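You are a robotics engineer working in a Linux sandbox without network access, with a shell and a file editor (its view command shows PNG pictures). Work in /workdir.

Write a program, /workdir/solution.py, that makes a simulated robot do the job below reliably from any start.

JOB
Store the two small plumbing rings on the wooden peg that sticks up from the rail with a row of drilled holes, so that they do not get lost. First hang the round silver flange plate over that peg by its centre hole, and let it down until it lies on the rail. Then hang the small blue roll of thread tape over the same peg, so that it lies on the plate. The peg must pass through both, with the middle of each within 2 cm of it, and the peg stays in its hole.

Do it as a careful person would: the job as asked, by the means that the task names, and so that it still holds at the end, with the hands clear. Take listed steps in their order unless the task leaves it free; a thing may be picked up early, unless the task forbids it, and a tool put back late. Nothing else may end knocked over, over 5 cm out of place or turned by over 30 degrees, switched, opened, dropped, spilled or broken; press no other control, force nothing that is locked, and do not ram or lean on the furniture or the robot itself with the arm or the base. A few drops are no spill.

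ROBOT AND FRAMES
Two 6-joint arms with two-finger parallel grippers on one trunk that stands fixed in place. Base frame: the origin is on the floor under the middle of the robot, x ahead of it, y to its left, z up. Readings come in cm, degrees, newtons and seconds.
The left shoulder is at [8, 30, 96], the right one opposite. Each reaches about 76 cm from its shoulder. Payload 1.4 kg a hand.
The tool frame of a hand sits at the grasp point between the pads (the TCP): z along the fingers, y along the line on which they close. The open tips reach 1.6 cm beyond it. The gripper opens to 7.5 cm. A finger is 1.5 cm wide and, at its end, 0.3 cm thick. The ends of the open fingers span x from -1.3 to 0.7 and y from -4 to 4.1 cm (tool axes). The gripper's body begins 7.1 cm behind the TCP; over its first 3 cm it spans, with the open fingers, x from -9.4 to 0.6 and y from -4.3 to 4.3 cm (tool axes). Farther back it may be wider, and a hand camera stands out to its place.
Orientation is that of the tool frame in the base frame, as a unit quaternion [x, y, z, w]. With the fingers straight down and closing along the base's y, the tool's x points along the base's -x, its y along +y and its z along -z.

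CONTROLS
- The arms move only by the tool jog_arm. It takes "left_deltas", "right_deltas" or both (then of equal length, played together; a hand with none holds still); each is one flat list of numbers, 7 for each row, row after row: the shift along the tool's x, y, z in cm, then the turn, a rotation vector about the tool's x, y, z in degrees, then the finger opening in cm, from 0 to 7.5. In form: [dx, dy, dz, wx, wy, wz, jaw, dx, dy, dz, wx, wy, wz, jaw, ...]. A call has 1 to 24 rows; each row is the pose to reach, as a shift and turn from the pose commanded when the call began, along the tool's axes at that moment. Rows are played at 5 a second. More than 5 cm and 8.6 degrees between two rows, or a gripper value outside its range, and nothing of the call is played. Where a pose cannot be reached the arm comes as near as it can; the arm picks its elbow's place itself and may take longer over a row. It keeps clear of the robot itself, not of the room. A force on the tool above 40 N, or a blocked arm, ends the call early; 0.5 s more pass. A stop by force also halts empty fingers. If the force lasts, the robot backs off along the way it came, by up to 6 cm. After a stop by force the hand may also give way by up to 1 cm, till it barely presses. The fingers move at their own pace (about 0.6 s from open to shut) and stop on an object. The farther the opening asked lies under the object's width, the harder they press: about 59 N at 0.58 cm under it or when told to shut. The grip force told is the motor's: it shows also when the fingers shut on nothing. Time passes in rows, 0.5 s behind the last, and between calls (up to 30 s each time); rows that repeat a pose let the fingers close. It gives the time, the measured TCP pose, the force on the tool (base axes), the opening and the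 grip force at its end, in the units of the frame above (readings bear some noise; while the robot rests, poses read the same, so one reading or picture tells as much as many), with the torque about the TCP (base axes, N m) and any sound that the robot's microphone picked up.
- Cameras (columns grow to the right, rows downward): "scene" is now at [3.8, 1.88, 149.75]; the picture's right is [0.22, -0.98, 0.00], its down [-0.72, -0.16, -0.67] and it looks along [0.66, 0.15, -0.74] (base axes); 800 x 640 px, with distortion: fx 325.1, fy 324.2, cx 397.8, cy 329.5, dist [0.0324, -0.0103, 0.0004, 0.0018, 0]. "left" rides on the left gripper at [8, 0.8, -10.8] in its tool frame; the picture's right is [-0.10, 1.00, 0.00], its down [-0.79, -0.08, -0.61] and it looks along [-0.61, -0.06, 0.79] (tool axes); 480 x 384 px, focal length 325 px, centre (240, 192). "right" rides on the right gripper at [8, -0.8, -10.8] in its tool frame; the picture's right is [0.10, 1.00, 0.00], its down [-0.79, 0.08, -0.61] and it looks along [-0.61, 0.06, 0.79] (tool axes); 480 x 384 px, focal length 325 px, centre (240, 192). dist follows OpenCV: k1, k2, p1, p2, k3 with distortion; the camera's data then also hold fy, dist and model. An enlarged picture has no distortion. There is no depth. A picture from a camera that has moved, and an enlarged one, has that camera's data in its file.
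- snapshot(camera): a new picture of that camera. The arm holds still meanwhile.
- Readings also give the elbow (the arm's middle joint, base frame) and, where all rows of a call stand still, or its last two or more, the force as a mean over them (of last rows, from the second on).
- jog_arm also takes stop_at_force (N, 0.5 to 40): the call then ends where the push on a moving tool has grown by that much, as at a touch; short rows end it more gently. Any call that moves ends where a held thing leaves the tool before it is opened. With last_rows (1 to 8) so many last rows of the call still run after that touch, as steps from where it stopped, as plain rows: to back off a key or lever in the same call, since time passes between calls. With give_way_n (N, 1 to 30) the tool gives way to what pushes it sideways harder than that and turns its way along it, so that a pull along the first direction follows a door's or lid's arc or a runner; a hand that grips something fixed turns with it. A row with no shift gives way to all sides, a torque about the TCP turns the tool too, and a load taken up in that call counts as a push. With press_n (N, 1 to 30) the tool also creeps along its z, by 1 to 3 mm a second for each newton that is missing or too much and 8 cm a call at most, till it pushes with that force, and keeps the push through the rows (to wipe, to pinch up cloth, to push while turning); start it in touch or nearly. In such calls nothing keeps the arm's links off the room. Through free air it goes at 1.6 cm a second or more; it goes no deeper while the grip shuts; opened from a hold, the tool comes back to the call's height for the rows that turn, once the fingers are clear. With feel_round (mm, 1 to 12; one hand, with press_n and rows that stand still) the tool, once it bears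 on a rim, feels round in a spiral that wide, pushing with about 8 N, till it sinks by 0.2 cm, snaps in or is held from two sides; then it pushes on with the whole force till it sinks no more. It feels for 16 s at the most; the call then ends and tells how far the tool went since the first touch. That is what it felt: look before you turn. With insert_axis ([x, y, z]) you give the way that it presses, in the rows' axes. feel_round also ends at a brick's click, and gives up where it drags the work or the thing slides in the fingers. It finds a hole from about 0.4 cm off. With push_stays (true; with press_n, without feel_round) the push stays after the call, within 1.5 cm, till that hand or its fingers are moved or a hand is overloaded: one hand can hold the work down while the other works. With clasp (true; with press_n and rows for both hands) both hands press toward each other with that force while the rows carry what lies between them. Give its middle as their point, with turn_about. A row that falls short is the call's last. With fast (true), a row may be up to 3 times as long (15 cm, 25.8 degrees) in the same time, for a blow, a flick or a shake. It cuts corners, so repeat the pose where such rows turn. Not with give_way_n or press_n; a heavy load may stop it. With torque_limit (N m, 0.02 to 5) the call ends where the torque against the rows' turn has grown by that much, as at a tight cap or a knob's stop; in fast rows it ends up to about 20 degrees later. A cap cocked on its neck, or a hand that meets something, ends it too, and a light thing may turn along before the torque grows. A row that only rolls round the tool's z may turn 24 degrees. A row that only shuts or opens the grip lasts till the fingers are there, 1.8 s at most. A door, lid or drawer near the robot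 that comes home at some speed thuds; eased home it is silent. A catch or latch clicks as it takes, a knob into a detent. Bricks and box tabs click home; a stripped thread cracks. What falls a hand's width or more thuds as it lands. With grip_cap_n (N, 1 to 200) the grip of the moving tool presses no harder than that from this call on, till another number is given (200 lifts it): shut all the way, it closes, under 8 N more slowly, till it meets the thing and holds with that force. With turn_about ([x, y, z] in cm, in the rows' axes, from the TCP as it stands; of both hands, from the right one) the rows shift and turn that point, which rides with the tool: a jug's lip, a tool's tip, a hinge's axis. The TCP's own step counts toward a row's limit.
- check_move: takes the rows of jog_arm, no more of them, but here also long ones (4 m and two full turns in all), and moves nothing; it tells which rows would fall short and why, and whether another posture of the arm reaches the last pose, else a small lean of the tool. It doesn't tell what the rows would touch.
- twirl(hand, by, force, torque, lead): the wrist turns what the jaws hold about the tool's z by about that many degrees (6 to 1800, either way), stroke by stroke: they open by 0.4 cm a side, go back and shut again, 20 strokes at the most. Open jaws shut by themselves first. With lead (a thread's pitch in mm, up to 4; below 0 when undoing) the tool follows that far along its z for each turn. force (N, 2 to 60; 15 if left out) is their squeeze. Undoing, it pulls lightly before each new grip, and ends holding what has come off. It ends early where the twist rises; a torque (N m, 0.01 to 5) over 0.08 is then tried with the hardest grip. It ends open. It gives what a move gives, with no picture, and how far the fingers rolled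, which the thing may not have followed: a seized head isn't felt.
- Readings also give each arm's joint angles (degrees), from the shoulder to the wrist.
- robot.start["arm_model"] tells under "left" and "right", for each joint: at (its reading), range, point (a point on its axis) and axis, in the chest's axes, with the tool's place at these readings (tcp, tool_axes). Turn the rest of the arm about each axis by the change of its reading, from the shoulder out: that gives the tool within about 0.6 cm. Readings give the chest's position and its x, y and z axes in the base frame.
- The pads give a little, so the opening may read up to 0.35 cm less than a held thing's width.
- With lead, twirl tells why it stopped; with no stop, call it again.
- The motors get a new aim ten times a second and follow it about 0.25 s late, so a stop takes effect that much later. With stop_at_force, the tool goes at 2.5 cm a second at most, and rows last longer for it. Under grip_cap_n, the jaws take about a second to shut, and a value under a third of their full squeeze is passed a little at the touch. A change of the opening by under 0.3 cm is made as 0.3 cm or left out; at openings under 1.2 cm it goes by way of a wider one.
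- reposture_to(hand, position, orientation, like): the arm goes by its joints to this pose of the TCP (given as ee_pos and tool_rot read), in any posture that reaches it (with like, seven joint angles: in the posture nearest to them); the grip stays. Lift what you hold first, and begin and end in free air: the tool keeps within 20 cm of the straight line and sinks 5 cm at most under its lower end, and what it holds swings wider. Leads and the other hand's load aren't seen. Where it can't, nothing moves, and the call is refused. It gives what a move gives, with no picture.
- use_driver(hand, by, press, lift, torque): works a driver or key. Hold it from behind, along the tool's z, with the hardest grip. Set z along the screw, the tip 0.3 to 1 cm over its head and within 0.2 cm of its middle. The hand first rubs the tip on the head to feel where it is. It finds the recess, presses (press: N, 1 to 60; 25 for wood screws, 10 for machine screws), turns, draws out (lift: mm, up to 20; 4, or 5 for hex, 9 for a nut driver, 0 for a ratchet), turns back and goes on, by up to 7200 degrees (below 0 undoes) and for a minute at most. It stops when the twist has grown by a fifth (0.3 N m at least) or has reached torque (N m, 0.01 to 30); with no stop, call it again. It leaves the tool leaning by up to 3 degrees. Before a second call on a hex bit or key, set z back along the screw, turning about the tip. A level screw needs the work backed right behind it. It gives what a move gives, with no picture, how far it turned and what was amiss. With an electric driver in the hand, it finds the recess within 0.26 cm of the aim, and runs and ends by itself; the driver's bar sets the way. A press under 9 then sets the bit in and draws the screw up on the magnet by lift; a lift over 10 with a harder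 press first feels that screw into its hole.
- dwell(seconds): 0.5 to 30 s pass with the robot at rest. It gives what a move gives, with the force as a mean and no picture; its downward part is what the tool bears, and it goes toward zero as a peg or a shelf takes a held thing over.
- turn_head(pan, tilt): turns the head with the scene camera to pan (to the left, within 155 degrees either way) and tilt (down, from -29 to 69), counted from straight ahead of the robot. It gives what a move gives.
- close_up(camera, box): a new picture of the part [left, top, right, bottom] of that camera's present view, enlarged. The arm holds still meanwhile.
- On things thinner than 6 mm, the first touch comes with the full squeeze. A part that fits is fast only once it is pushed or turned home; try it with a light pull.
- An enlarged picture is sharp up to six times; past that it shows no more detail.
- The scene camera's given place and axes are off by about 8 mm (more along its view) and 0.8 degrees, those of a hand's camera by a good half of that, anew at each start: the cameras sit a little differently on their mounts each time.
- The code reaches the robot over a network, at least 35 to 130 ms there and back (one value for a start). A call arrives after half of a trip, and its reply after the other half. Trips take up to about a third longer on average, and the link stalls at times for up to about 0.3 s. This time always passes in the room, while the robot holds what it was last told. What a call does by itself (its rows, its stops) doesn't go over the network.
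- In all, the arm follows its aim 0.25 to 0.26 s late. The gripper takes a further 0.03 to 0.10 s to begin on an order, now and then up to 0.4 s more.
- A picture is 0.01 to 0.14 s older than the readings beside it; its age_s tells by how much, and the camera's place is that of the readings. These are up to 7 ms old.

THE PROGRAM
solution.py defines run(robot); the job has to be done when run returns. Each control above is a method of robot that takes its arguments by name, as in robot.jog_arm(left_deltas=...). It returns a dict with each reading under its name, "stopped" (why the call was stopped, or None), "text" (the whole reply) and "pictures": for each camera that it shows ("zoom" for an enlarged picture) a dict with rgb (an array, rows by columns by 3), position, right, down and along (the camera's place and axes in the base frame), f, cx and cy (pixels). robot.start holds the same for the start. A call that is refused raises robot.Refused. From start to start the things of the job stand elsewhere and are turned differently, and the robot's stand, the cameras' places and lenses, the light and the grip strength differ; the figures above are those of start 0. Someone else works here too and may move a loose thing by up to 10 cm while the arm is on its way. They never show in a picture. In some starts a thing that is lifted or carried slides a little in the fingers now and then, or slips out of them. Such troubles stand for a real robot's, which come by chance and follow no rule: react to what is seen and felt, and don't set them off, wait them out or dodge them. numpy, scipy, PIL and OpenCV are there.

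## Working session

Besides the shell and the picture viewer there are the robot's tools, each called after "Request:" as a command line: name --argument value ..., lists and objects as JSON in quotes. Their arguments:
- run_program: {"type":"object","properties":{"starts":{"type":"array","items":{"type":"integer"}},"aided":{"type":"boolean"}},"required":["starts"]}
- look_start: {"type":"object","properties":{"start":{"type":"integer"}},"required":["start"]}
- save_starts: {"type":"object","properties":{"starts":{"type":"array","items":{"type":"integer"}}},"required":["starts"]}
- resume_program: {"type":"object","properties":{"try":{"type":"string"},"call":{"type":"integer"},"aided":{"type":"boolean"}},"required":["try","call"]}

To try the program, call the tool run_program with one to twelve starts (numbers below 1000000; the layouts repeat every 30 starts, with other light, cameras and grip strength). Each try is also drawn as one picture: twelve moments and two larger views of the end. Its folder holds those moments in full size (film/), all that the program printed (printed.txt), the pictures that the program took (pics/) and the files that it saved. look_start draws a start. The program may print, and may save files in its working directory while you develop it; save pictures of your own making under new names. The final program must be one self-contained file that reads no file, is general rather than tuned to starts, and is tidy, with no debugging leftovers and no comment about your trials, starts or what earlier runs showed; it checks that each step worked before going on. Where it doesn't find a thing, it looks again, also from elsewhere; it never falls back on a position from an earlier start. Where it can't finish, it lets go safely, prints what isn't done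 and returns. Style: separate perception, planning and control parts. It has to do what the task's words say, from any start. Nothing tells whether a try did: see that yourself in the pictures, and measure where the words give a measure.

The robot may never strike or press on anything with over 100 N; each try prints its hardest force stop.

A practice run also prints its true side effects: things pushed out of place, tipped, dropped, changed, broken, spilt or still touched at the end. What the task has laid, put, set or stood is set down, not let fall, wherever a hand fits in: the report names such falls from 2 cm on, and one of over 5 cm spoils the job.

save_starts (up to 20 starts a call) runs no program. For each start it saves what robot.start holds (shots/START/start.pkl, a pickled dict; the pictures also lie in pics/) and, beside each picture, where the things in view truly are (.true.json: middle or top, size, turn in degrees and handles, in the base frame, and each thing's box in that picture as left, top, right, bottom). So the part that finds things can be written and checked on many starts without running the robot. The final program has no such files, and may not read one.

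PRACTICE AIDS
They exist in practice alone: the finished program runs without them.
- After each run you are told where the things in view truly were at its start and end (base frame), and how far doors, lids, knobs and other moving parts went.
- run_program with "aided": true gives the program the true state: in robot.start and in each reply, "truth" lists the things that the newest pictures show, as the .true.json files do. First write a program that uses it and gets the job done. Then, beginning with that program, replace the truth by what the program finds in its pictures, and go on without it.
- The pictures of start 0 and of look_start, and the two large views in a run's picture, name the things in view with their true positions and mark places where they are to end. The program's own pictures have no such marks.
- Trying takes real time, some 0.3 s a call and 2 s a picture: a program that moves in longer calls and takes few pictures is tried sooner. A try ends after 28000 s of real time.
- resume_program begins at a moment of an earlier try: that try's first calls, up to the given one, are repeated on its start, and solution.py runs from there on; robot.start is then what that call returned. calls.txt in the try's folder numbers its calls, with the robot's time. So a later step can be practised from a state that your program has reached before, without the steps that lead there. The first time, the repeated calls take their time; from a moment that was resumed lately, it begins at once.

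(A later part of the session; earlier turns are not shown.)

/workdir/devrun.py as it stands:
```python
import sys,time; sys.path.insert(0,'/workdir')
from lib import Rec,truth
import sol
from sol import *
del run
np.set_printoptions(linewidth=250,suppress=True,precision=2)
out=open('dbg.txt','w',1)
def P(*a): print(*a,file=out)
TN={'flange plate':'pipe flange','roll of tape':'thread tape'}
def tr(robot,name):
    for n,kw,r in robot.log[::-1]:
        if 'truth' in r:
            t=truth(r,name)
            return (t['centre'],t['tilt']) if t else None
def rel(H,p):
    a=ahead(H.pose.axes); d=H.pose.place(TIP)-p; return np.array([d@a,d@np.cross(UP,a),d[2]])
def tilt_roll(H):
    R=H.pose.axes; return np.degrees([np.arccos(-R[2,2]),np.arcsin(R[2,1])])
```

```bash
cd /workdir; cat src/p4*.py src/p5*.py
```

```text
# --------------------------------------------------------------------------
# Perception: the things of the job
# --------------------------------------------------------------------------

def looks_blue(view, pose):
    points = np.vstack([circle_edge(z * UP, 0.7 * TAPE.radius, 24)[0] for z in (0, TAPE.height)])
    red, _, blue = view.colours(pose.place(points)).T
    return np.mean(blue > 1.2 * red + 2) > 0.55


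def looks_silver(view, pose):
    """Not blue, and not seen edge-on, where any straight line would pass for the plate."""
    return unit(pose.local(view.camera.origin))[2] > 0.2 and not looks_blue(view, pose)


class Ring:
    """One of the two rings, and the height over the rail at which it is to lie."""

    def __init__(self, name, shape, looks_right, seat):
        self.name, self.shape, self.looks_right, self.seat = name, shape, looks_right, seat
        self.width = 2 * shape.radius
        self.opening = min(self.width + 1.5, 7.5)

    def hull(self, pose):
        return pose.place(self.shape.corner_points())

    def is_shown(self, view, fit):
        return fit.is_sound and self.looks_right(view, fit.pose)


PLATE = Ring("flange plate", FLANGE, looks_silver, seat=0.0)
ROLL = Ring("roll of tape", TAPE, looks_blue, seat=FLANGE.height)
RINGS = (PLATE, ROLL)

WORK_AREA = (np.array([62.0, 8.0, 90.0]), (20, 36))
BENCH_ROUNDING = 0.46  # how far the bench's front face lies beyond the line where its top turns dark


def camera_pose(picture):
    axes = np.column_stack([picture["right"], picture["down"], picture["along"]])
    return Pose(picture["position"], Rotation.from_matrix(axes).as_matrix())


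def find_fingers(view, opening):
    """Where the tool's frame lies in a view whose camera pose is given in that frame; or None."""
    return locate(Fingers(opening), view, Pose(np.zeros(3)), [0.7, 0.7, 0.8, 0.4, 0.4, 0.4],
                  lambda fit: fit.support > 0.75, grain=0.12, guesses=40, finalists=6)


def find_ring(view, ring, expected, shift, lean):
    """A ring's pose within some cm and degrees of the expected one, or None."""
    return locate(ring.shape, view, expected, [shift] * 3 + [lean, lean, 0.1], lambda fit: ring.is_shown(view, fit),
                  guesses=100, finalists=12)


def track_ring(view, ring, expected, shift, lean):
    """The same for a ring that was seen there a moment ago, so that its edges alone decide."""
    return locate(ring.shape, view, expected, [shift] * 3 + [lean, lean, 0.1], lambda fit: fit.is_sound,
                  guesses=25 if lean < 3 else 100, finalists=5 if lean < 3 else 12)


def find_rail(view, rail, expected, shift, lean):
    """The rail's pose within some cm and degrees of the expected one, or None."""
    wide = shift > 0.7
    return locate(rail, view, expected, [shift] * 3 + [lean, lean, 2 * lean],
                  lambda fit: fit.support > 0.55 and fit.points > 100,
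                  grain=0.16, guesses=150 if wide else 25, finalists=15 if wide else 4)


def find_edge(view, point, distances, half_length):
    """The bench's front edge, at one of these distances from a point on the bench; or None.

    It is found as the line where the lit top ends, and is given as a frame with x pointing inward.
    """
    along, lines = np.linspace(-half_length, half_length, 61)[:, None], []
    for heading in np.arange(-8, 8.1, 0.5):
        axes = turn(heading * UP)
        points = point - (distances - BENCH_ROUNDING)[:, None, None] * axes[:, 0] + along * axes[:, 1]
        pixels = view.project(points)
        normals = unit(view.project(points + 0.1 * axes[:, 1]) - pixels)[..., ::-1] * [1, -1]
        normals *= np.sign(np.sum(normals * (view.project(points + 0.1 * axes[:, 0]) - pixels), -1, keepdims=True))
        contrast = view.brightness(pixels + 1.5 * normals) - view.brightness(pixels - 1.5 * normals)
        seen = view.shows(pixels) & (view.depth(points) > 3)
        scores = np.sum(np.tanh(contrast / 0.3) * seen, axis=1) / (seen.sum(axis=1) + 8)
        lines.append((scores.max(), Pose(point - distances[scores.argmax()] * axes[:, 0], axes)))
    score, edge = max(lines, key=lambda line: line[0])
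    return edge if score > 0.35 else None


def open_holes(view, pose):
    """Those of the rail's holes that look dark."""
    def brightness(hole, radius):
        return view.colours(pose.place(circle_edge([0, hole, 0], radius, 12)[0])).mean()
    return [hole for hole in Rail.HOLES if brightness(hole, 0.2) < 0.72 * brightness(hole, 1.3)]


def search_bench(shape, view, middle, half_size, orientations, tile, count, lean):
    """Fits of a shape anywhere round `middle` at about that height, best first."""
    above = view.from_above(middle, half_size, 10)
    xs, ys = (np.linspace(-half, half, 2 * int(np.ceil(2 * half / tile)) + 1)[1::2] for half in half_size)
    guesses = [Pose(middle + [x, y, 0], axes) for x in xs for y in ys for axes in orientations]
    starts = distinct(above, sweep(shape, above, guesses, tile / 2 + 1, 2), 10, count)
    fits = [refine(shape, view, start, start, [3, 3, 2, lean, lean, 4]) for start in starts]
    return sorted(fits, key=Fit.merit, reverse=True)


def search_ring(view, ring, bench_height, closer=None):
    """The pose of a ring anywhere on the bench or the rail, lying or leaning; or None.

    `closer` gives an enlarged view round a point, in which a find is checked.
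    """
    middle, half_size = WORK_AREA
    leaning = [turn(heading * UP) @ turn([lean, 0, 0]) for heading in range(0, 360, 45) for lean in (18, 36)]
    for height, orientations in ((0, [np.eye(3)]), (Rail.HEIGHT, [np.eye(3)]), (1.5, leaning)):
        plane = np.r_[middle[:2], bench_height + height]
        fits = search_bench(ring.shape, view, plane, half_size, orientations, 12, 48, 1.5 if height != 1.5 else 8)
        for fit in [fit for fit in fits if ring.is_shown(view, fit)][:2]:
            if closer is None:
                return fit.pose
            close = closer(fit.pose.origin, 15)
            fit = refine(ring.shape, close, fit.pose, fit.pose, [2, 2, 2, 5, 5, 0.1], (4, 3, 2, 1.5, 1, 1))
            if ring.is_shown(close, fit):
                return fit.pose
    return None


def search_rail(view, closer, known=None):
    """The rail with its peg, and its pose; or None. `known` is such a pair, for when rings hide the peg."""
    middle, half_size = WORK_AREA
    headings = [turn(angle * UP) for angle in range(-90, 90, 3)]
    fits = search_bench(Rail(), view, middle + Rail.HEIGHT * UP, half_size, headings, 24, 24, 1.5)
    fits = [fit for fit in fits if fit.support > 0.45 and len(open_holes(view, fit.pose)) >= 2]
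    for fit in fits[:2]:
        close = closer(fit.pose.origin, 17)
        pose = refine(Rail(), close, fit.pose, fit.pose, [1, 1, 1, 1, 1, 1]).pose
        if known:
            return Rail(known[0].peg_hole * np.sign(known[1].axes[:, 1] @ pose.axes[:, 1])), pose
        pegs = [refine(PEG, close, foot, foot, [0.05] * 3 + [1] * 3, (2, 1.5, 1.5))
                for foot in (pose @ Pose([0, hole, 0]) for hole in Rail.HOLES)]
        best = int(np.argmax([peg.support for peg in pegs]))
        if pegs[best].support > 0.4:
            return Rail(Rail.HOLES[best]), pose
    return None


class Head:
    """The scene camera."""

    def __init__(self, robot):
        self.robot = robot
        self.picture = robot.start["pictures"]["scene"]

    def face(self, point, pan_offset):
        sight = point - self.picture["position"]
        self.robot.turn_head(pan=float(np.degrees(np.arctan2(sight[1], sight[0])) + pan_offset),
                             tilt=float(np.degrees(np.arctan2(-sight[2], np.hypot(*sight[:2])))))
        self.picture = self.robot.snapshot(camera="scene")["pictures"]["scene"]

    def look(self, point, half_width):
        """An enlarged picture of `half_width` cm to either side of a point."""
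        whole = View(self.picture, camera_pose(self.picture))
        half = np.minimum(whole.focal * half_width / whole.depth(point) * np.array([1, 0.8]), whole.size / 2)
        middle = np.clip(whole.project(point), half, whole.size - half)
        box = [float(n) for n in np.r_[middle - half, middle + half]]
        picture = self.robot.close_up(camera="scene", box=box)["pictures"]["zoom"]
        return View(picture, camera_pose(picture))
# --------------------------------------------------------------------------
# Planning
# --------------------------------------------------------------------------

TIP = np.array([0.5, 0.0, 1.6])
WIDE_OPEN = 7.5

# The plate's rim tapers upward, so fingers cannot hold it while it lies on a flat top. It is raked to the
# bench's edge until it juts out, where the fingers reach below the rim and pinch it. Where the left hand
# cannot rake it from its place, it is first towed by its hole.
INSET = 0.8          # of the plate's middle from the edge, with which it still lies firm
MAX_INSET = 1.15     # farther in, the fingers would squeeze the plate away
SAFE_INSET = 3.2     # farther out, towing would tip the plate
SLIDE_TILT = 36      # of the tool, which lets the hand's camera see the plate well
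RAKE_OPENING = 3.0
RAKE_BEYOND = 3.7    # how far beyond the plate's middle the fingertips come down
PINCH_TILT = 43      # of the tool, which sets the front edges of the fingers upright
FINGER_FRONT = 0.65  # how far these edges then stand ahead of the fingertips
PINCH_DEPTH = 1.05   # of the fingertips below the plate
GRASP_HEIGHT = 0.45  # of the fingertips over the roll's underside


def heading_of(vector):
    return np.degrees(np.arctan2(vector[1], vector[0]))


def flat(vector):
    return vector * [1, 1, 0]


def ahead(axes):
    """The level direction in which a tilted tool points."""
    return unit(flat(axes[:, 2]))


def upright(pose):
    return Pose(pose.origin, turn_onto(pose.axes[:, 2], UP) @ pose.axes)


def tool_axes(heading, tilt, normal=UP):
    """Fingers tilted from straight down toward a heading, closing within the plane of that normal."""
    along = turn(heading * UP) @ turn([0, -tilt, 0]) @ -UP
    across = unit(np.cross(normal, along))
    return np.column_stack([np.cross(across, along), across, along])


def tips_at(point, axes):
    """The tool's pose that puts the middle between the fingertips at a point."""
    return Pose(point - axes @ TIP, axes)


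def holding_at(point, axes, held):
    """The tool's pose that puts the middle of a held ring's underside at a point."""
    return Pose(point - axes @ held.origin, axes)


def pointing_at(hand, point, tilt):
    """The pose with the fingertips at a point, and the hand in line with its shoulder."""
    return tips_at(point, tool_axes(heading_of(point - hand.kinematics.shoulder), tilt))


def least_tilt(hand, point):
    """The least tilt of the tool with which the fingertips reach a point with ease."""
    return next((tilt for tilt in range(30, 62, 2) if hand.reaches(pointing_at(hand, point, tilt), 38)), 62)


def hand_points(opening):
    """Points on the outside of the fingers, the gripper's body and the camera, in the tool's frame."""
    levels = [-7.1, -4.3, -2.9, -1.2, 0.2, 1.6]
    points = []
    for z in np.linspace(-7.1, 1.6, 14):
        far = np.interp(z, levels, [-9.4, -5.5, -4.5, -3.0, -1.8, -0.5])
        thickness = np.interp(z, levels, [2.5, 2.05, 1.45, 0.75, 0.45, 0.25])
        points += [(x, side * (opening / 2 + y), z)
                   for x in np.linspace(0.55, far, 4) for y in (0, thickness) for side in (-1, 1)]
    camera = np.array(np.meshgrid(*[(-1.5, 0, 1.5)] * 3)).reshape(3, -1).T - [0, 0, 1]
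    return np.vstack([points, camera @ turn([0, -37.5, 0]).T + [8, 0, -10.8]])


class Layout:
    """Where the things are, as the hands see them."""

    def __init__(self, rail, rail_pose, edge):
        self.rail, self.rail_pose, self.edge = rail, rail_pose, edge
        self.rings = {}

    @property
    def peg(self):
        return self.rail_pose.place(self.rail.peg_foot)

    @property
    def bench_height(self):
        return self.peg[2] - Rail.HEIGHT

    @property
    def inward(self):
        return self.edge.axes[:, 0]

    def inset(self, point):
        """How far in from the bench's front edge a point lies."""
        return self.edge.local(point)[0]

    def note(self, ring, pose):
        """Enter a ring that was found from afar, where a small lean cannot be told."""
        if pose is not None:
            self.rings[ring] = pose if pose.lean > 10 else Pose(pose.origin)

    def shift(self, shift):
        """Move all of it, as when a hand sees one of its things a little off."""
        self.rail_pose, self.edge = self.rail_pose.shifted(shift), self.edge.shifted(shift)
        self.rings = {ring: pose.shifted(shift) for ring, pose in self.rings.items()}

    def seat(self, ring):
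        return Pose(self.peg + ring.seat * UP)

    def lies_on_bench(self, ring):
        return self.rings[ring].lean < 10 and self.rings[ring].origin[2] < self.bench_height + 1.0

    def is_seated(self, ring, pose):
        offset = pose.origin - self.seat(ring).origin
        return np.hypot(*offset[:2]) < 1.0 and abs(offset[2]) < 0.4 and pose.lean < 10

    def clearance(self, points, ignored):
        """The distances from points to the nearest of the rail, the peg and the rings but one."""
        def to_cylinder(shape, pose):
            local = pose.local(points)
            return np.maximum(np.linalg.norm(flat(local), axis=-1) - shape.radius, local[..., 2] - shape.height)
        local = self.rail_pose.local(points)
        gaps = [np.maximum(self.rail.low - local, local - self.rail.high).max(axis=-1), to_cylinder(PEG, Pose(self.peg))]
        gaps += [to_cylinder(ring.shape, pose) for ring, pose in self.rings.items() if ring is not ignored]
        return np.min(gaps, axis=0)

    def pinch_pose(self, point, gap, height):
        """The tool's pose before a point, with the fingers' front edges a gap short of the bench's edge."""
        back = self.inset(point) + FINGER_FRONT + gap
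        return tips_at(point - back * self.inward + height * UP, tool_axes(heading_of(self.inward), PINCH_TILT))


def plan_approach(hand, layout, ring):
    """The tool's axes for going into the plate's hole or round the roll, clear of the rest; or None."""
    lying = layout.rings[ring]
    point = lying.place(GRASP_HEIGHT * UP)
    radial = heading_of(point - hand.kinematics.shoulder)
    if ring is PLATE:
        points, wanted = hand_points(0), SLIDE_TILT
    else:
        points, wanted = hand_points(ring.opening), least_tilt(hand, layout.peg + (PEG.height + 1.5) * UP)
    options = []
    for offset in range(-45, 46, 5):
        for tilt in range(32, 51, 2):
            pose = tips_at(point, tool_axes(radial + offset, tilt, lying.axes[:, 2]))
            gap = layout.clearance(pose.place(points), ring).min()
            if gap > -0.2:
                cost = abs(offset) / 10 + abs(tilt - wanted) / 3 + 8 * abs(pose.axes[2, 1])
                cost += 4 * max(1.3 - gap, 0) + 10 * max(0.3 - gap, 0)
                options.append((cost, pose))
    for _, pose in sorted(options, key=lambda option: option[0]):
        if hand.reaches(pose, 40) and hand.reaches(pose.shifted(2 * UP), 33):
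            return pose.axes
    return None


def crowding(layout, starts, ends):
    """How far, on average, other things come into the room that the plate needs on straight ways."""
    points = np.linspace(*np.broadcast_arrays(starts, ends), 20)
    points[..., 2] = layout.bench_height
    return np.maximum(FLANGE.radius + 1.0 - layout.clearance(points, PLATE), 0).mean(axis=0)


def plan_rake(hand, layout, middle, margin=0):
    """The tool's axes with which a hand rakes the plate from there to where it can pinch it; or None.

    `margin` is how many degrees of the elbow's bend are to be kept in reserve.
    """
    square, points = heading_of(layout.inward), hand_points(RAKE_OPENING)
    radial = heading_of(middle - hand.kinematics.shoulder)
    for tilt in range(SLIDE_TILT, 45, 4):
        for offset in (0, 10, 20, 30):
            axes = tool_axes(square + np.sign(radial - square) * offset, tilt)
            pose = tips_at(middle + RAKE_BEYOND * ahead(axes), axes)
            slot = middle - (layout.inset(middle) - INSET) / (ahead(axes) @ layout.inward) * ahead(axes)
            if (crowding(layout, middle, slot) < 0.3 - margin / 25
                    and layout.clearance(pose.place(points), PLATE).min() > 0.6 + margin / 10
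                    and hand.reaches(pose.shifted(UP), 38 + margin)
                    and hand.reaches(layout.pinch_pose(slot, -4.5, 3), 30 + margin)):
                return axes
    return None


def plan_tow(hand, raker, layout):
    """The points through which a hand tows the plate to where `raker` can go on with it; or None."""
    def cost(starts, ends):
        return np.linalg.norm(ends - starts, axis=-1) * (1 + 6 * crowding(layout, starts, ends))

    start, inward, along = layout.rings[PLATE].origin, layout.inward, layout.edge.axes[:, 1]
    inset = layout.inset(start)
    detours = np.array([start + depth * inward + side * along for side in np.arange(-9, 9.1, 1.5)
                        for depth in np.arange(-9, 4.6, 1.5) if depth == side == 0 or inset + depth > SAFE_INSET])
    first_legs = cost(start, detours) + 1.0 * np.any(detours != start, axis=1)
    options = []
    for side in range(-20, 21):
        goal = start + side * along + (SAFE_INSET - inset) * inward
        costs = first_legs + cost(detours, goal)
        options.append((costs.min(), [point for point in (detours[costs.argmin()], goal) if np.any(point != start)]))
    for _, way in sorted(options, key=lambda option: option[0]):
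        if (all(hand.reaches(pointing_at(hand, point, 46)) for point in way)
                and plan_rake(raker, layout, way[-1] + 0.7 * inward, margin=5) is not None):
            return way
    return None


def plan_holding(hand, held, point):
    """The tool's axes that bring a held ring to a point as level as the arm's reach allows; or None."""
    level = turn_onto((hand.pose @ held).axes[:, 2], UP) @ hand.pose.axes
    level = turn((heading_of(point - hand.kinematics.shoulder) - heading_of(level[:, 2])) * UP) @ level
    tilt = np.degrees(np.arccos(-level[2, 2]))
    for pitch in np.arange(min(54 - tilt, 0), 19, 2):
        axes = turn(pitch * np.cross(ahead(level), UP)) @ level
        if pitch > -16 and abs(level[2, 1]) < 0.2 and hand.reaches(holding_at(point, axes, held), 38):
            return axes
    return None


def plan_spot(hands, layout, ring):
    """A free spot on the bench, close to where a ring was, at which these hands can work on it; or None."""
    def is_good(spot):
        poses = [pointing_at(hand, spot + GRASP_HEIGHT * UP, 46) for hand in hands]
        points = np.vstack([ring.hull(Pose(spot))] + [pose.place(hand_points(WIDE_OPEN)) for pose in poses])
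        return (layout.inset(spot) > SAFE_INSET + 1 and layout.clearance(points, ring).min() > 1.3
                and all(hand.reaches(pose.shifted(2 * UP), 40) for hand, pose in zip(hands, poses)))

    was = np.r_[layout.rings[ring].origin[:2], layout.bench_height]
    shifts = sorted(([x, y, 0] for x in range(-16, 17) for y in range(-20, 21)), key=np.linalg.norm)
    return next((was + shift for shift in shifts if is_good(was + shift)), None)


def plan_carry(hand, layout, goal, ring=None, held=None):
    """Poses from where the hand is to a goal: up first, but no higher than the things on the way need."""
    start, points = hand.pose, hand_points(hand.reading("opening"))
    if ring:
        points = np.vstack([points, ring.hull(held)])
    for lift in np.arange(1.5, 12, 0.5):
        raised = start.shifted(lift * UP)
        over = goal.shifted(max(raised.origin[2] - goal.origin[2], 0) * UP)
        way = [raised.moved(raised.step_to(over) * share) for share in np.linspace(0, 1, 25)]
        gaps = [layout.clearance(pose.place(points), ring).min() for pose in way]
        if min(gaps) > min(2.0, gaps[-1] - 0.1) and raised.place(TIP)[2] > layout.bench_height + 2.5:
            break
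    return raised, over, goal
```

```bash
cd /workdir; cat src/p6*.py
```

```text
# --------------------------------------------------------------------------
# Control: the arm
# --------------------------------------------------------------------------

class Kinematics:
    """The arm's six moving joints, from the model that the robot tells."""

    ELBOW = 2

    def __init__(self, start, hand):
        model, chest = start["arm_model"][hand], Pose(start["chest position"], np.transpose(start["chest axes"]))
        limits = np.array(model["range"], float)
        self.moving = limits[:, 1] > limits[:, 0]
        self.limits = limits[self.moving]
        self.rest = np.array(model["at"], float)[self.moving]
        self.points = chest.place(np.array(model["point"])[self.moving])
        self.axes = unit(np.array(model["axis"])[self.moving]) @ chest.axes.T
        self.tool = chest @ Pose(model["tcp"], Rotation.from_matrix(np.transpose(model["tool_axes"])).as_matrix())
        self.shoulder = self.points[0]

    def forward(self, angles):
        """The tool's pose, and its step for one degree of each joint."""
        link, lines = Pose(np.zeros(3)), []
        for point, axis, angle in zip(self.points, self.axes, angles - self.rest):
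            lines.append((link.place(point), link.axes @ axis))
            rotation = turn(axis * angle)
            link = link @ Pose(point - rotation @ point, rotation)
        tool = link @ self.tool
        columns = [np.r_[np.radians(np.cross(axis, tool.origin - point)), axis] for point, axis in lines]
        return tool, np.column_stack(columns)

    def solve(self, pose):
        """Joint angles for a pose, or None if it is out of reach."""
        angles = self.rest.copy()
        for _ in range(40):
            tool, jacobian = self.forward(angles)
            step = tool.step_to(pose)
            if np.abs(step).max() < 0.01:
                return angles
            change = np.linalg.solve(jacobian.T @ jacobian + 1e-5 * np.eye(6), jacobian.T @ step)
            angles = np.clip(angles + change / max(1, np.abs(change).max() / 15), *self.limits.T)
            angles[self.ELBOW] = max(angles[self.ELBOW], 18)
        return None

    def reaches(self, pose, bend):
        """Whether the arm gets there with its elbow still bent by that many degrees."""
        angles = self.solve(pose)
        return angles is not None and angles[self.ELBOW] >= bend

    def within_reach(self, pose):
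        """The pose, drawn in toward the shoulder as far as is needed."""
        inward = unit((self.shoulder - pose.origin) * [1, 1, 0])
        for distance in np.arange(0, 12, 0.25):
            if self.reaches(pose.shifted(distance * inward), 26):
                return pose.shifted(distance * inward)
        return pose


class Hand:
    """An arm with its gripper and camera.

    Its poses are the readings, turned by `skew`: the sag of the arm, as told by
    things of known orientation that the camera has seen.
    """

    def __init__(self, robot, name):
        self.robot, self.name = robot, name
        self.kinematics = Kinematics(robot.start, name)
        self.reply = robot.start
        self.skew = np.eye(3)
        self.home = self.command = self.read_pose
        self.jaw = WIDE_OPEN
        self.calibrated = False
        self.mount = self.home.inverse() @ camera_pose(robot.start["pictures"][name])

    def reading(self, what):
        return self.reply[f"{self.name}_{what}"]

    @property
    def read_pose(self):
        return Pose(self.reading("ee_pos"), Rotation.from_quat(self.reading("tool_rot")).as_matrix())

    @property
    def pose(self):
        read = self.read_pose
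        return Pose(read.origin, self.skew @ read.axes)

    @property
    def lag(self):
        """How far the tool lies from its command; shifting the command by this takes the strain off the arm."""
        return self.read_pose.origin - self.command.origin

    def as_read(self, pose):
        return Pose(pose.origin, self.skew.T @ pose.axes)

    def reaches(self, pose, bend=36):
        return self.kinematics.reaches(self.as_read(pose), bend)

    # ---- seeing

    def _picture(self):
        return self.robot.snapshot(camera=self.name)["pictures"][self.name]

    def look(self):
        """A new picture, with the fingers masked out."""
        view = View(self._picture(), self.pose @ self.mount)
        for outline in Fingers(self.reading("opening")).outlines:
            view.cover(self.pose.place(outline), 1)
        return view

    def calibrate(self):
        """Find where the camera truly sits, from the outline of the fingers."""
        fit = find_fingers(View(self._picture(), self.mount), self.reading("opening"))
        if fit:
            self.mount, self.calibrated = fit.inverse() @ self.mount, True

    def align(self, view, seen, true_axes):
        """Correct the skew, and the view, by a thing whose axes are known; give its pose after the correction."""
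        sag = turn_vector(true_axes @ seen.axes.T @ self.skew)
        if np.linalg.norm(sag) > 10:
            return seen
        self.skew = turn(sag)
        relative, view.camera = view.camera.inverse() @ seen, self.pose @ self.mount
        return view.camera @ relative

    # ---- moving

    def _play(self, commands, **options):
        while commands:
            rows = []
            for command in commands[:24]:
                relative = self.command.inverse() @ command
                rows += [*relative.origin, *turn_vector(relative.axes), self.jaw]
            self.reply = self.robot.jog_arm(**{f"{self.name}_deltas": [float(n) for n in rows]}, **options)
            self.command, commands = commands[:24][-1], commands[24:]
            if self.reply["stopped"] or np.linalg.norm(self.lag) > 6:
                self.command = self.read_pose
                return False
        return True

    def _follow(self, commands, pace):
        rows = [self.kinematics.within_reach(row) for row in subdivide(self.command, commands, pace, 5)]
        rows = subdivide(self.command, rows, 4.5, 8)
        return self._play(rows + 2 * rows[-1:])

    def travel(self, *poses, pace=2.0):
        """Go through poses in free air, to within the centimetre or so by which the joints lag."""
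        return self._follow([self.as_read(pose) for pose in poses], pace)

    def nudge(self, pose, pace=0.4):
        """Make a short move, keeping the lag that the joints have now."""
        return self._follow([self.command.moved(self.read_pose.step_to(self.as_read(pose)))], pace)

    def push(self, *shifts):
        """Take the command through these shifts from where it is, whatever the fingers touch."""
        return self._follow([self.command.shifted(shift) for shift in shifts], 0.5)

    def grip(self, opening, force=200):
        self.jaw = opening
        return self._play([self.command] * 3, grip_cap_n=force)
```

```bash
cd /workdir; cat src/p7*.py
```

```text
# --------------------------------------------------------------------------
# Control: the job
# --------------------------------------------------------------------------

GRIP_FORCE = 20
ROUNDS = 14


class Setback(Exception):
    """A step did not work; the hand is to let go safely and look again."""


class Job:
    def __init__(self, robot):
        self.head = Head(robot)
        self.left, self.right = Hand(robot, "left"), Hand(robot, "right")
        self.hand = self.left
        self.layout = None
        self.stored = []              # the rings last seen in their places on the peg
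        self.ring = self.held = None  # the ring in the fingers, and its pose in the tool's frame
        self.pulling = False          # whether the fingertips may be down in or behind the plate

    # ---- getting about

    def go(self, goal, pace=3.0):
        way = plan_carry(self.hand, self.layout, goal, self.ring, self.held) if self.layout else [goal]
        self.hand.travel(*way, pace=pace)

    def park(self):
        rest = Pose(self.hand.home.origin + [3, 0, 12], tool_axes(0, 25))
        if np.linalg.norm(self.hand.pose.origin - rest.origin) > 3:
            self.go(rest)

    def use(self, hand):
        if hand is not self.hand:
            self.park()
            self.hand = hand
            self.park()
        if not hand.calibrated:
            hand.calibrate()

    # ---- looking

    def overlook(self):
        """The layout as the scene camera shows it, or None."""
        view = self.head.look(WORK_AREA[0], 45)
        found = search_rail(view, self.head.look, self.layout and (self.layout.rail, self.layout.rail_pose))
        edge = found and find_edge(view, found[1].origin - Rail.HEIGHT * UP, np.arange(4, 30, 0.1), 25)
        if edge is None:
            return None
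        layout = Layout(found[0], upright(found[1]), edge)
        for ring in RINGS:
            layout.note(ring, search_ring(view, ring, layout.bench_height, self.head.look))
        return layout

    def survey(self):
        """Find the things with the scene camera, turning the head if need be, and check them with the hand's."""
        self.park()
        self.use(self.left)
        layout = self.overlook()
        for pan in (-20, 20):
            if layout and all(ring in layout.rings or ring in self.stored for ring in RINGS):
                break
            self.head.face(WORK_AREA[0], pan)
            layout = self.overlook() or layout
        if layout is None:
            raise Setback("the rail with the peg is not to be seen")
        self.layout = layout
        self.inspect(1.5, 2.5)

    def search_by_hand(self, ring):
        """Look for a ring with the hand's camera, from several places over the bench's edge."""
        layout = self.layout
        for side in (-8, -24, 8):
            point = layout.peg + side * layout.edge.axes[:, 1] - (layout.inset(layout.peg) + 3) * layout.inward
            self.go(tips_at(point + 12 * UP, tool_axes(heading_of(layout.inward), 15)))
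            layout.note(ring, search_ring(self.hand.look(), ring, layout.bench_height))
            if ring in layout.rings:
                return
        raise Setback(f"the {ring.name} is not to be seen")

    def see_rail(self, view, shift, lean):
        layout = self.layout
        for ring in self.stored:
            view.cover(ring.hull(layout.seat(ring)))
        seen = find_rail(view, layout.rail, layout.rail_pose, shift, lean)
        if seen is None:
            raise Setback("the rail is not where it was")
        seen = self.hand.align(view, seen, layout.rail_pose.axes)
        layout.shift(seen.place(layout.rail.peg_foot) - layout.peg)

    def inspect(self, shift, lean):
        """Look at the peg from close by, and note which rings lie on it; the roll's height tells of the plate."""
        hand, layout = self.hand, self.layout
        pose = pointing_at(hand, layout.peg + (PEG.height + 2) * UP, 47)
        self.go(pose.shifted(-7 * ahead(pose.axes)))
        self.see_rail(hand.look(), shift, lean)
        view, self.stored = hand.look(), []
        for count, ring in reversed(list(enumerate(RINGS, 1))):
            seen = find_ring(view, ring, layout.seat(ring), 0.4, 1.5)
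            if seen is not None and layout.is_seated(ring, seen):
                self.stored = list(RINGS[:count])
                layout.rings.update({ring: layout.seat(ring) for ring in self.stored})
                return

    def see_lying(self, ring, anew=False):
        """Find a ring near where it was; give the view, with the ring masked out."""
        layout, view, expected = self.layout, self.hand.look(), self.layout.rings[ring]
        seen = find_ring(view, ring, expected, 1.5, 2) if anew else track_ring(view, ring, expected, 0.6, 1.2)
        seen = seen or find_ring(view, ring, expected, 1.5, 12)
        if seen is None:
            raise Setback(f"the {ring.name} is not where it was")
        if seen.lean < 7:
            seen = self.hand.align(view, seen, upright(seen).axes)
        if not self.pulling and np.linalg.norm(seen.origin - expected.origin) < 2.5:
            layout.shift(seen.origin - expected.origin)
        layout.rings[ring] = seen
        view.cover(ring.hull(seen))
        return view

    def see_inset(self, view, play):
        """How far the plate's middle lies from the bench's edge, which is sought within some cm of where it was."""
        layout, middle = self.layout, self.layout.rings[PLATE].origin
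        edge = find_edge(view, middle, layout.inset(middle) + np.arange(-play, play, 0.04), 12)
        if edge is None:
            raise Setback("the bench's edge is not where it was")
        layout.edge = edge
        return layout.inset(middle)

    def tip_offset(self, ring):
        """Where the fingertips are, counted from the middle of a lying ring's underside."""
        return self.layout.rings[ring].local(self.hand.pose.place(TIP))

    def holds(self, ring):
        return -1.0 < self.hand.reading("opening") - ring.width < 0.15

    def see_held(self):
        """Find how the ring sits in the fingers now; give the view, with the ring masked out."""
        ring, hand = self.ring, self.hand
        if not self.holds(ring):
            raise Setback(f"the {ring.name} is not between the fingers")
        view, expected = hand.look(), hand.pose @ self.held
        seen = track_ring(view, ring, expected, 0.2, 1.5) or track_ring(view, ring, expected, 0.7, 10)
        if seen is None:
            raise Setback(f"the {ring.name} is not to be seen between the fingers")
        self.held = hand.pose.inverse() @ seen
        view.cover(ring.hull(seen))
        return view

    def see_over_peg(self, shift=0.4, lean=1.0):
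        """Where the held ring is, counted from the foot of the peg."""
        self.see_rail(self.see_held(), shift, lean)
        return self.hand.pose.place(self.held.origin) - self.layout.peg

    # ---- coming down on a ring

    def hand_for(self, ring):
        """The left hand, unless the right one gets at a ring with far more ease."""
        left, right = (least_tilt(hand, self.layout.rings[ring].origin + UP) for hand in (self.left, self.right))
        if left <= max(right, 44) and plan_approach(self.left, self.layout, ring) is not None:
            return self.left
        return self.right

    def come_down(self, ring, opening, plan, stages, beyond=0.0):
        """Bring the fingertips over a ring, or some way beyond its middle, through (height, play) stages.

        `plan` gives the tool's axes for that, or None. The axes that were used are returned.
        """
        def planned():
            axes = plan()
            if axes is None:
                raise Setback(f"there is no way to the {ring.name}")
            return axes

        def aim(height):
            return self.layout.rings[ring].place(height * UP) + beyond * ahead(axes)

        hand, axes = self.hand, planned()
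        hand.grip(opening, GRIP_FORCE)
        self.go(tips_at(aim(4.5) - 2 * ahead(axes), axes))
        self.see_lying(ring, anew=True)
        axes = planned()
        for height, play in stages:
            for _ in range(4):
                hand.nudge(tips_at(aim(height), axes))
                self.see_lying(ring)
                miss = (hand.pose.place(TIP) - aim(height)) @ self.layout.rings[ring].axes
                if np.linalg.norm(flat(miss)) < play and miss[2] < play + 0.3:
                    break
        if np.linalg.norm(flat(miss)) > 0.7 or miss[2] > 0.7:
            raise Setback(f"the fingers do not get to the {ring.name}")
        return axes

    # ---- sliding the plate to the edge

    def press_down(self):
        """Press the fingertips lightly on what the plate lies on."""
        self.pulling = True
        normal = self.layout.rings[PLATE].axes[:, 2]
        self.hand.push(-(self.tip_offset(PLATE)[2] + 0.7) * normal)
        self.see_lying(PLATE)

    def pull(self, shift, axes):
        """Move the fingertips, and the plate with them, by a level shift; give the view from there."""
        hand, layout = self.hand, self.layout
        before, sink = hand.pose.place(TIP), max(self.tip_offset(PLATE)[2] - 0.3, 0)
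        hand.nudge(tips_at(before + flat(shift) - 2 * sink * UP, axes), pace=0.5)
        layout.rings[PLATE] = layout.rings[PLATE].shifted(flat(hand.pose.place(TIP) - before))
        return self.see_lying(PLATE)

    def slacken(self):
        """The arm is taut from pulling: it slackens before it lifts, lest it flick the plate off the bench."""
        lag, inward = self.hand.lag, self.layout.inward
        self.hand.push(flat(lag) + 0.6 * inward, lag + 0.8 * inward + 3.5 * UP)
        self.pulling = False

    def tow_plate(self):
        """Put the shut fingertips into the plate's hole, and tow it to where it can be raked."""
        self.use(self.hand_for(PLATE))
        hand, layout = self.hand, self.layout
        self.come_down(PLATE, 0, lambda: plan_approach(hand, layout, PLATE), [(2.4, 0.4), (1.3, 0.25)], -0.25)
        way = plan_tow(hand, self.left, layout)
        if way is None:
            raise Setback(f"there is no way to the bench's edge for the {PLATE.name}")
        self.press_down()
        for point in way:
            axes = pointing_at(hand, point, max(SLIDE_TILT, least_tilt(hand, point))).axes
            for _ in range(4):
                self.pull(point - layout.rings[PLATE].origin, axes)
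                offset = self.tip_offset(PLATE)
                if np.linalg.norm(flat(offset)) > 1.0 or offset[2] > 0.8:
                    raise Setback(f"the fingers are not in the hole of the {PLATE.name}")
                if np.linalg.norm(flat(point - layout.rings[PLATE].origin)) < 0.8:
                    break
        self.slacken()

    def rake_plate(self):
        """Put the fingertips down behind the plate, and draw it out in ever shorter steps till it juts out."""
        self.use(self.left)
        hand, layout = self.hand, self.layout
        axes = self.come_down(PLATE, RAKE_OPENING, lambda: plan_rake(hand, layout, layout.rings[PLATE].origin),
                              [(1.5, 0.4)], RAKE_BEYOND)
        self.press_down()
        inset, play = layout.inset(layout.rings[PLATE].origin), 2.0
        for _ in range(14):
            slack = max(np.linalg.norm(flat(self.tip_offset(PLATE))) - 3.0, 0)
            step = slack + max(inset - SAFE_INSET + 0.6, min(inset - INSET - 0.05, 0.6))
            view = self.pull(-step / (ahead(axes) @ layout.inward) * ahead(axes), hand.pose.axes)
            if np.linalg.norm(flat(self.tip_offset(PLATE))) < 2.2:
                raise Setback(f"the fingers have slid over the {PLATE.name}")
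            inset = layout.inset(layout.rings[PLATE].origin)
            if inset < SAFE_INSET + 0.5:
                inset, play = self.see_inset(view, play), 0.8
                if inset < INSET + 0.2:
                    break
        self.slacken()

    # ---- taking a ring

    def close_on(self, ring):
        hand = self.hand
        hand.grip(ring.width + 0.4)
        hand.grip(ring.width - 1.6, GRIP_FORCE)
        if not self.holds(ring):
            raise Setback(f"the {ring.name} does not stay between the fingers")
        self.ring, self.held = ring, hand.pose.inverse() @ self.layout.rings[ring]

    def face_plate(self):
        """Bring the open left hand before the plate; tell whether it juts out far enough to be pinched."""
        self.use(self.left)
        self.hand.grip(WIDE_OPEN)
        self.go(self.layout.pinch_pose(self.layout.rings[PLATE].origin, 2.0, 4.0), pace=2)
        return self.see_inset(self.see_lying(PLATE, anew=True), 2.0) < MAX_INSET

    def pinch_plate(self):
        """Go down before the edge and forward till the fingers touch it, then take the plate and lift it."""
        hand, layout = self.hand, self.layout

        def miss(gap, height):
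            return layout.pinch_pose(layout.rings[PLATE].origin, gap, height).place(TIP) - hand.pose.place(TIP)

        for height, play in ((1.0, 0.8), (0.5 - PINCH_DEPTH, 0.3)):
            for _ in range(4):
                hand.nudge(layout.pinch_pose(layout.rings[PLATE].origin, 1.3, height))
                self.see_lying(PLATE)
                if np.abs(miss(1.3, height)[1:]).max() < play:
                    break
        way = [flat(miss(-0.8, 0))]
        for _ in range(4):
            hand.push(*way)
            self.see_lying(PLATE)
            fix = miss(0, -PINCH_DEPTH)
            if np.all(np.abs(fix @ layout.edge.axes) < [0.4, 0.5, 0.35]):
                break
            way = [fix - 2 * layout.inward, fix]
        self.close_on(PLATE)
        hand.push(hand.lag, hand.lag + 3.5 * UP, hand.lag + 3.5 * UP + 4.5 * layout.inward)
        self.see_held()

    def grasp_roll(self):
        self.come_down(ROLL, ROLL.opening, lambda: plan_approach(self.hand, self.layout, ROLL),
                       [(TAPE.height + 1.7, 0.45), (TAPE.height + 0.4, 0.3), (GRASP_HEIGHT, 0.25)])
        self.close_on(ROLL)
        self.hand.nudge(self.hand.pose.shifted(2.6 * UP), pace=0.3)
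        self.see_held()

    # ---- letting it down

    def room_below(self, floor):
        """How far the held ring can sink till it, or the fingers, meet a surface at that height."""
        pose = self.hand.pose
        return min(self.ring.hull(pose @ self.held)[:, 2].min(), pose.place(TIP)[2] - 0.2) - floor

    def release(self):
        hand = self.hand
        self.layout.rings[self.ring] = upright(hand.pose @ self.held)
        hand.grip(self.ring.opening)
        self.ring = None
        hand.nudge(hand.pose.shifted(3.5 * UP))

    def put_down(self, spot):
        """Carry the held ring to a spot on the bench, and let go of it there."""
        hand = self.hand
        axes = plan_holding(hand, self.held, spot + 2 * UP)
        self.go(holding_at(spot + 3.5 * UP, hand.pose.axes if axes is None else axes, self.held), pace=1.2)
        for _ in range(3):
            room = self.room_below(spot[2])
            if room < 0.3:
                break
            hand.nudge(hand.pose.shifted(-(room + 0.3) * UP))
        self.release()

    def hang(self):
        hand, layout, ring = self.hand, self.layout, self.ring

        def planned():
            axes = plan_holding(hand, self.held, layout.peg + (PEG.height + 1.5) * UP)
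            if axes is None:
                raise Setback(f"the {ring.name} sits askew in the fingers")
            return axes

        def over_peg(height, short=0.0):
            return holding_at(layout.peg + height * UP - short * ahead(axes), axes, self.held)

        axes = planned()
        self.go(over_peg(PEG.height + 2.3, 7.5), pace=1.5)
        self.see_over_peg(1.2, 2)
        axes = planned()
        hand.travel(over_peg(PEG.height + 2.3), pace=1)
        offset = self.see_over_peg()
        for _ in range(4):
            if np.linalg.norm(flat(offset)) < 0.2:
                break
            hand.nudge(over_peg(PEG.height + 1.6))
            offset = self.see_over_peg()
        for _ in range(10):
            room = self.room_below(layout.seat(ring).origin[2])
            if room < 0.2:
                return self.release()
            hand.nudge(over_peg(offset[2] - min(1.1, room + 0.3)))
            offset = self.see_over_peg()
        raise Setback(f"the {ring.name} does not go down the peg")

    def let_go(self):
        """Set down whatever the hand still holds, and lift the fingers clear."""
        hand, layout, ring = self.hand, self.layout, self.ring
        if self.pulling:
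            self.slacken()
        if ring and self.holds(ring):
            offset = hand.pose.place(self.held.origin) - layout.peg
            spot = plan_spot([hand], layout, ring)
            if spot is None or (np.hypot(*offset[:2]) < 0.8 and offset[2] < PEG.height - 0.5):
                self.release()
            else:
                self.put_down(spot)
        self.ring = None
        hand.grip(WIDE_OPEN)

    # ---- the steps of the job

    def fetch_plate(self):
        layout = self.layout
        for _ in range(4):
            middle = layout.rings[PLATE].origin
            if layout.inset(middle) > MAX_INSET or not self.left.reaches(layout.pinch_pose(middle, 0, 0), 30):
                if not layout.lies_on_bench(PLATE) or plan_rake(self.left, layout, middle, margin=3) is None:
                    self.tow_plate()
                self.rake_plate()
            if self.face_plate():
                return self.pinch_plate()
        raise Setback(f"the {PLATE.name} does not get to the bench's edge")

    def fetch_roll(self):
        if plan_approach(self.left, self.layout, ROLL) is None:
            spot = plan_spot([self.left, self.right], self.layout, ROLL)
            if spot is None:
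                raise Setback(f"there is no room for the {ROLL.name}")
            self.use(self.right)
            self.grasp_roll()
            self.put_down(spot)
            self.use(self.left)
        self.grasp_roll()

    def work(self):
        self.survey()
        for ring, fetch in ((PLATE, self.fetch_plate), (ROLL, self.fetch_roll)):
            if ring in self.stored:
                continue
            if ring not in self.layout.rings:
                self.search_by_hand(ring)
            fetch()
            self.hang()
            self.stored.append(ring)
            self.inspect(0.6, 1.5)
            if ring not in self.stored:
                raise Setback(f"the {ring.name} does not lie in its place")


def run(robot):
    job = Job(robot)
    for _ in range(ROUNDS):
        try:
            job.work()
            break
        except (Setback, robot.Refused) as trouble:
            print(f"Setback: {trouble}.")
            job.let_go()
    job.park()
    for ring in RINGS:
        print(f"Done: the {ring.name} lies on the peg." if ring in job.stored
              else f"Not done: the {ring.name} is not on the peg.")
```

```bash
cd /workdir; cat devjob.py ed.py t15.py t23.py build.py
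```

```text
from devrun import *
import traceback
class J(Job):
    def __init__(s,robot): Job.__init__(s,robot); s.R=robot; s.V=True; s.e0=tr(robot,'pipe flange'); s.e0=s.e0 and s.e0[0][0]-7.6
    def st(s): H=s.hand; return f"{H.name[0]} t{H.reply['time']:.0f} tr{tilt_roll(H).round(0)} op{H.reading('opening')} {H.reading('gripper_force')}N el{H.reading('joint angles')[3]:.0f}"
    def tt(s): 
        o=[]
        for n in TN.values():
            t=tr(s.R,n); o.append(f"{t[0]}{t[1] or ''}" if t else '-')
        return ' '.join(o)
    def survey(s):
        s.R.tag='survey'; Job.survey(s); L=s.layout; P('survey',[(p.origin.round(1),round(p.lean),round(float(L.inset(p.origin)),1)) for p in L.rings.values()],s.tt())
    def come_down(s,ring,*a):
        s.R.tag='down'; n=len(s.R.log)
        try: return Job.come_down(s,ring,*a)
        finally: P(' down',ring.name[:4],(len(s.R.log)-n)//2,rel(s.hand,s.layout.rings[ring].origin),s.st())
    def press_down(s):
        try: return Job.press_down(s)
        finally: P(' press',rel(s.hand,s.layout.rings[PLATE].origin),s.hand.reading('wrist_force'))
    def pull(s,shift,axes):
        s.R.tag='tow'
        try: return Job.pull(s,shift,axes)
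        finally: s.V and P('  pull',shift[:2],rel(s.hand,s.layout.rings[PLATE].origin),s.hand.reading('wrist_force'),tr(s.R,'pipe flange'))
    def see_inset(s,*a):
        i=Job.see_inset(s,*a); t=tr(s.R,'pipe flange'); P('   inset %.2f'%i,'true',t and s.e0 and round(t[0][0]-s.e0,1),'head %.1f'%heading_of(s.layout.inward)); return i
    def see_lying(s,ring,*a,**k):
        v=Job.see_lying(s,ring,*a,**k)
        if s.V and s.R.tag=='pinch': P('  pinch',rel(s.hand,s.layout.rings[ring].origin),s.hand.reading('wrist_force'))
        return v
    def pinch_plate(s):
        s.R.tag='pinch'; Job.pinch_plate(s); P('pinched',rel(s.hand,s.hand.pose.place(s.held.origin)),s.st(),s.tt())
    def put_down(s,p):
        s.R.tag='put'; Job.put_down(s,p); P('put',p.round(1),s.st(),s.tt())
    def see_over_peg(s,*a):
        s.R.tag='hang'
        o=Job.see_over_peg(s,*a); t=tr(s.R,TN[s.ring.name]); g=tr(s.R,'joining peg')
        if s.V: P('  both',o,'true',t and g and np.array(t[0])-g[0]+[0,0,.3-s.ring.shape.height/2],t and t[1],'lean %.0f'%((s.hand.pose@s.held).lean),s.st())
        return o
    def inspect(s,*a):
        s.R.tag='inspect'; Job.inspect(s,*a); 
        if s.stored: P('inspect',len(s.stored),s.tt())
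def drive(robot,cls=J,rounds=6):
    robot=Rec(robot)
    try:
        j=cls(robot)
        for k in range(rounds):
            try: j.work(); break
            except Setback as e:
                P('SETBACK',e,j.st(),j.tt()); j.let_go()
        j.park(); P('END',j.st(),j.tt())
    finally: robot.save()
def sub(p,a,b,new):
    p=F[p]; s=open(p).read(); i=s.index(a); j=s.index(b,i) if b else len(s); open(p,'w').write(s[:i]+new+s[j:])
def rep(p,a,b):
    p=F[p]; s=open(p).read(); assert s.count(a)==1,(s.count(a),a); open(p,'w').write(s.replace(a,b))
import glob
F={int(f.split('/')[-1][1]):f for f in glob.glob('/workdir/src/p*.py')}; F['dev']='/workdir/devjob.py'
from dev import *
import sys
log=load(sys.argv[1]); t0,t1=float(sys.argv[2]),float(sys.argv[3])
for i,(n,kw,r) in enumerate(log):
    if 'time' in r and t0<=r['time']<=t1:
        h='left' if 'left_deltas' in kw else 'right' if 'right_deltas' in kw else None
        if h:
            d=np.array(kw[h+'_deltas']).reshape(-1,7)
            print(i,round(r['time'],1),h[0],len(d),'jaw %.2f'%d[-1,6],kw.get('grip_cap_n',''),'pos',r[h+'_ee_pos'],'op',r[h+'_opening'],r[h+'_gripper_force'],'F',r[h+'_wrist_force'],r['stopped'] or '',tr(log,'pipe flange',i)['centre'])
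from dev import *
import sys
log=load(sys.argv[1]); ts=[float(x) for x in sys.argv[2].split(',')]
ims=[];t=0;allp=[]
for i,(n,kw,r) in enumerate(log):
    t=r.get('time',t)
    if n in('snapshot','close_up'):
        for c,p in r['pictures'].items(): allp.append((t,i,kw.get('tag'),p))
for T in ts:
    t,i,tag,p=min(allp,key=lambda a:abs(a[0]-T)); ims.append((f'{t:.0f} {i} {tag}',p['rgb']))
sheet(ims,int(sys.argv[3]) if len(sys.argv)>3 else 3,int(sys.argv[4]) if len(sys.argv)>4 else 480)
import glob,sys
out=sys.argv[1] if len(sys.argv)>1 else '/workdir/sol.py'
open(out,'w').write('\n\n'.join(open(f).read() for f in sorted(glob.glob('/workdir/src/p*.py'))))
```

```bash
cd /workdir; cat runs/031_start39/dbg.txt | head -40; python t15.py 031_start39 25 50; cat devrun.py dev.py
```

```text
survey [(array([54.4, -5.4, 91. ]), 0, 7.2), (array([50.9,  5.5, 90.7]), 0, 3.6)] [55.0, -5.0, 90.5] [51.2, 5.9, 90.7]
 down flan 3 [ 4.   -0.04  1.72] l t23 tr[45. -0.] op3.09 0.0N el38
 press [3.82 0.02 0.17] [4.8, -3.7, 6.4]
  pull [-5.42  3.13] [2.92 0.19 0.16] [5.5, -3.5, 1.9] ([52.0, -2.9, 90.5], 0)
  pull [-1.35  0.78] [2.92 0.19 0.16] [5.3, -3.2, 1.2] ([50.7, -2.0, 90.5], 0)
   inset 3.43 true 3.3 head 0.5
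  pull [-0.84  0.48] [2.93 0.18 0.15] [6.2, -3.2, 2.3] ([49.8, -1.6, 90.5], 0)
   inset 2.64 true 2.4 head 0.0
  pull [-0.6   0.35] [2.91 0.18 0.15] [5.5, -3.7, 1.6] ([49.3, -1.3, 90.5], 0)
   inset 2.09 true 1.9 head 0.5
  pull [-0.6   0.35] [2.9  0.18 0.15] [5.1, -2.6, 1.5] ([48.6, -0.9, 90.5], 0)
   inset 1.39 true 1.2 head 0.5
  pull [-0.55  0.32] [2.91 0.18 0.15] [5.6, -3.5, 1.5] ([48.1, -0.6, 90.5], 0)
   inset 0.99 true 0.7 head 0.0
SETBACK the flange plate is not where it was l t46 tr[42.  0.] op7.5 0.0N el84 [19.6, -8.2, 5.1] [51.2, 5.9, 90.7]
survey [(array([51. ,  5.6, 90.5]), 0, 3.9)] - [51.2, 5.9, 90.7]
 down flan 1 [-3.15 -1.62  4.41] r t98 tr[36. 25.] op0.0 9.4N el87
SETBACK the flange plate is not where it was r t98 tr[36. 25.] op0.0 9.4N el87 - [51.2, 5.9, 90.7]
survey [(array([51. ,  5.6, 90.5]), 0, 3.8)] - [51.2, 5.9, 90.7]
 down flan 1 [ 4.98  0.16 11.17] l t150 tr[49.  1.] op3.11 0.1N el62
SETBACK the flange plate is not where it was l t150 tr[49.  1.] op3.11 0.1N el62 - [51.2, 5.9, 90.7]
survey [(array([51. ,  5.6, 90.5]), 0, 3.8)] - [51.2, 5.9, 90.7]
 down flan 1 [ 5.06 -0.16  9.3 ] l t200 tr[45.  1.] op3.11 0.8N el62
SETBACK the flange plate is not where it was l t200 tr[45.  1.] op3.11 0.8N el62 - [51.2, 5.9, 90.7]
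survey [(array([51. ,  5.6, 90.5]), 0, 3.8)] - [51.2, 5.9, 90.7]
 down flan 1 [-4.45 -0.23  3.9 ] r t255 tr[36.  7.] op0.0 10.3N el72
SETBACK the flange plate is not where it was r t255 tr[36.  7.] op0.0 10.3N el72 - [51.2, 5.9, 90.7]
survey [(array([51. ,  5.6, 90.5]), 0, 3.8)] - [51.2, 5.9, 90.7]
 down flan 1 [-3.52 -1.57  4.23] r t312 tr[36. 26.] op0.0 9.9N el88
SETBACK the flange plate is not where it was r t312 tr[36. 26.] op0.0 9.9N el88 - [51.2, 5.9, 90.7]
END r t318 tr[24.  1.] op7.47 0.1N el93 - [51.2, 5.9, 90.7]
17 25.6 l 7 jaw 3.00  pos [57.49, -7.04, 92.22] op 3.09 0.1 F [4.8, -3.7, 6.4]  [55.0, -5.0, 90.5]
19 29.5 l 15 jaw 3.00  pos [53.47, -4.52, 92.22] op 3.09 0.4 F [5.5, -3.5, 1.9]  [52.0, -2.9, 90.5]
21 31.4 l 6 jaw 3.00  pos [52.15, -3.67, 92.21] op 3.09 0.3 F [5.3, -3.2, 1.2]  [50.7, -2.0, 90.5]
23 33.0 l 4 jaw 3.00  pos [51.33, -3.27, 92.2] op 3.09 0.2 F [6.2, -3.2, 2.3]  [49.8, -1.6, 90.5]
25 34.6 l 4 jaw 3.00  pos [50.8, -2.95, 92.17] op 3.09 0.2 F [5.5, -3.7, 1.6]  [49.3, -1.3, 90.5]
27 36.2 l 4 jaw 3.00  pos [50.14, -2.53, 92.19] op 3.09 0.7 F [5.1, -2.6, 1.5]  [48.6, -0.9, 90.5]
29 37.8 l 4 jaw 3.00  pos [49.62, -2.26, 92.15] op 3.09 0.2 F [5.6, -3.5, 1.5]  [48.1, -0.6, 90.5]
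31 42.0 l 17 jaw 3.00  pos [50.12, -2.24, 94.83] op 3.09 0.1 F [-2.6, 1.4, -1.6]  [19.6, -8.2, 5.1]
32 43.4 l 3 jaw 7.50 200 pos [50.11, -2.26, 94.93] op 7.5 0.2 F [-1.1, 0.3, -1.4]  [19.6, -8.2, 5.1]
33 46.2 l 11 jaw 7.50  pos [43.52, -1.46, 95.48] op 7.5 0.0 F [2.1, -2.7, 0.0]  [19.6, -8.2, 5.1]
35 48.5 l 3 jaw 7.50 200 pos [43.51, -1.46, 95.48] op 7.5 0.1 F [2.5, -3.1, -0.2]  [19.6, -8.2, 5.1]
import sys,time; sys.path.insert(0,'/workdir')
from lib import Rec,truth
import sol
from sol import *
del run
np.set_printoptions(linewidth=250,suppress=True,precision=2)
out=open('dbg.txt','w',1)
def P(*a): print(*a,file=out)
TN={'flange plate':'pipe flange','roll of tape':'thread tape'}
def tr(robot,name):
    for n,kw,r in robot.log[::-1]:
        if 'truth' in r:
            t=truth(r,name)
            return (t['centre'],t['tilt']) if t else None
def rel(H,p):
    a=ahead(H.pose.axes); d=H.pose.place(TIP)-p; return np.array([d@a,d@np.cross(UP,a),d[2]])
def tilt_roll(H):
    R=H.pose.axes; return np.degrees([np.arccos(-R[2,2]),np.arcsin(R[2,1])])
import pickle,glob,cv2,numpy as np
def load(run): return pickle.load(open(glob.glob(f'/workdir/runs/{run}/log.pkl')[0],'rb'))
def pics(log):
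    for i,(n,kw,r) in enumerate(log):
        for c,p in r.get('pictures',{}).items():
            yield i,kw.get('tag','start'),kw.get('camera',c),c,p,r
def tr(log,name,i=None):
    for n,kw,r in (log if i is None else log[:i+1][::-1]):
        for t in r.get('truth',[]):
            if t['name']==name: return t
def sheet(ims,cols,W,out='/workdir/pics/m.png'):
    o=[]
    for lab,im in ims:
        im=cv2.resize(np.ascontiguousarray(im),(W,W*4//5),interpolation=cv2.INTER_AREA if im.shape[1]>W else cv2.INTER_CUBIC)
        cv2.putText(im,str(lab),(5,18),0,0.5,(0,0,0),3); cv2.putText(im,str(lab),(5,18),0,0.5,(255,255,0),1); o.append(im)
    while len(o)%cols: o.append(o[0]*0)
    cv2.imwrite(out,np.vstack([np.hstack(o[i:i+cols]) for i in range(0,len(o),cols)])[:,:,::-1])
```

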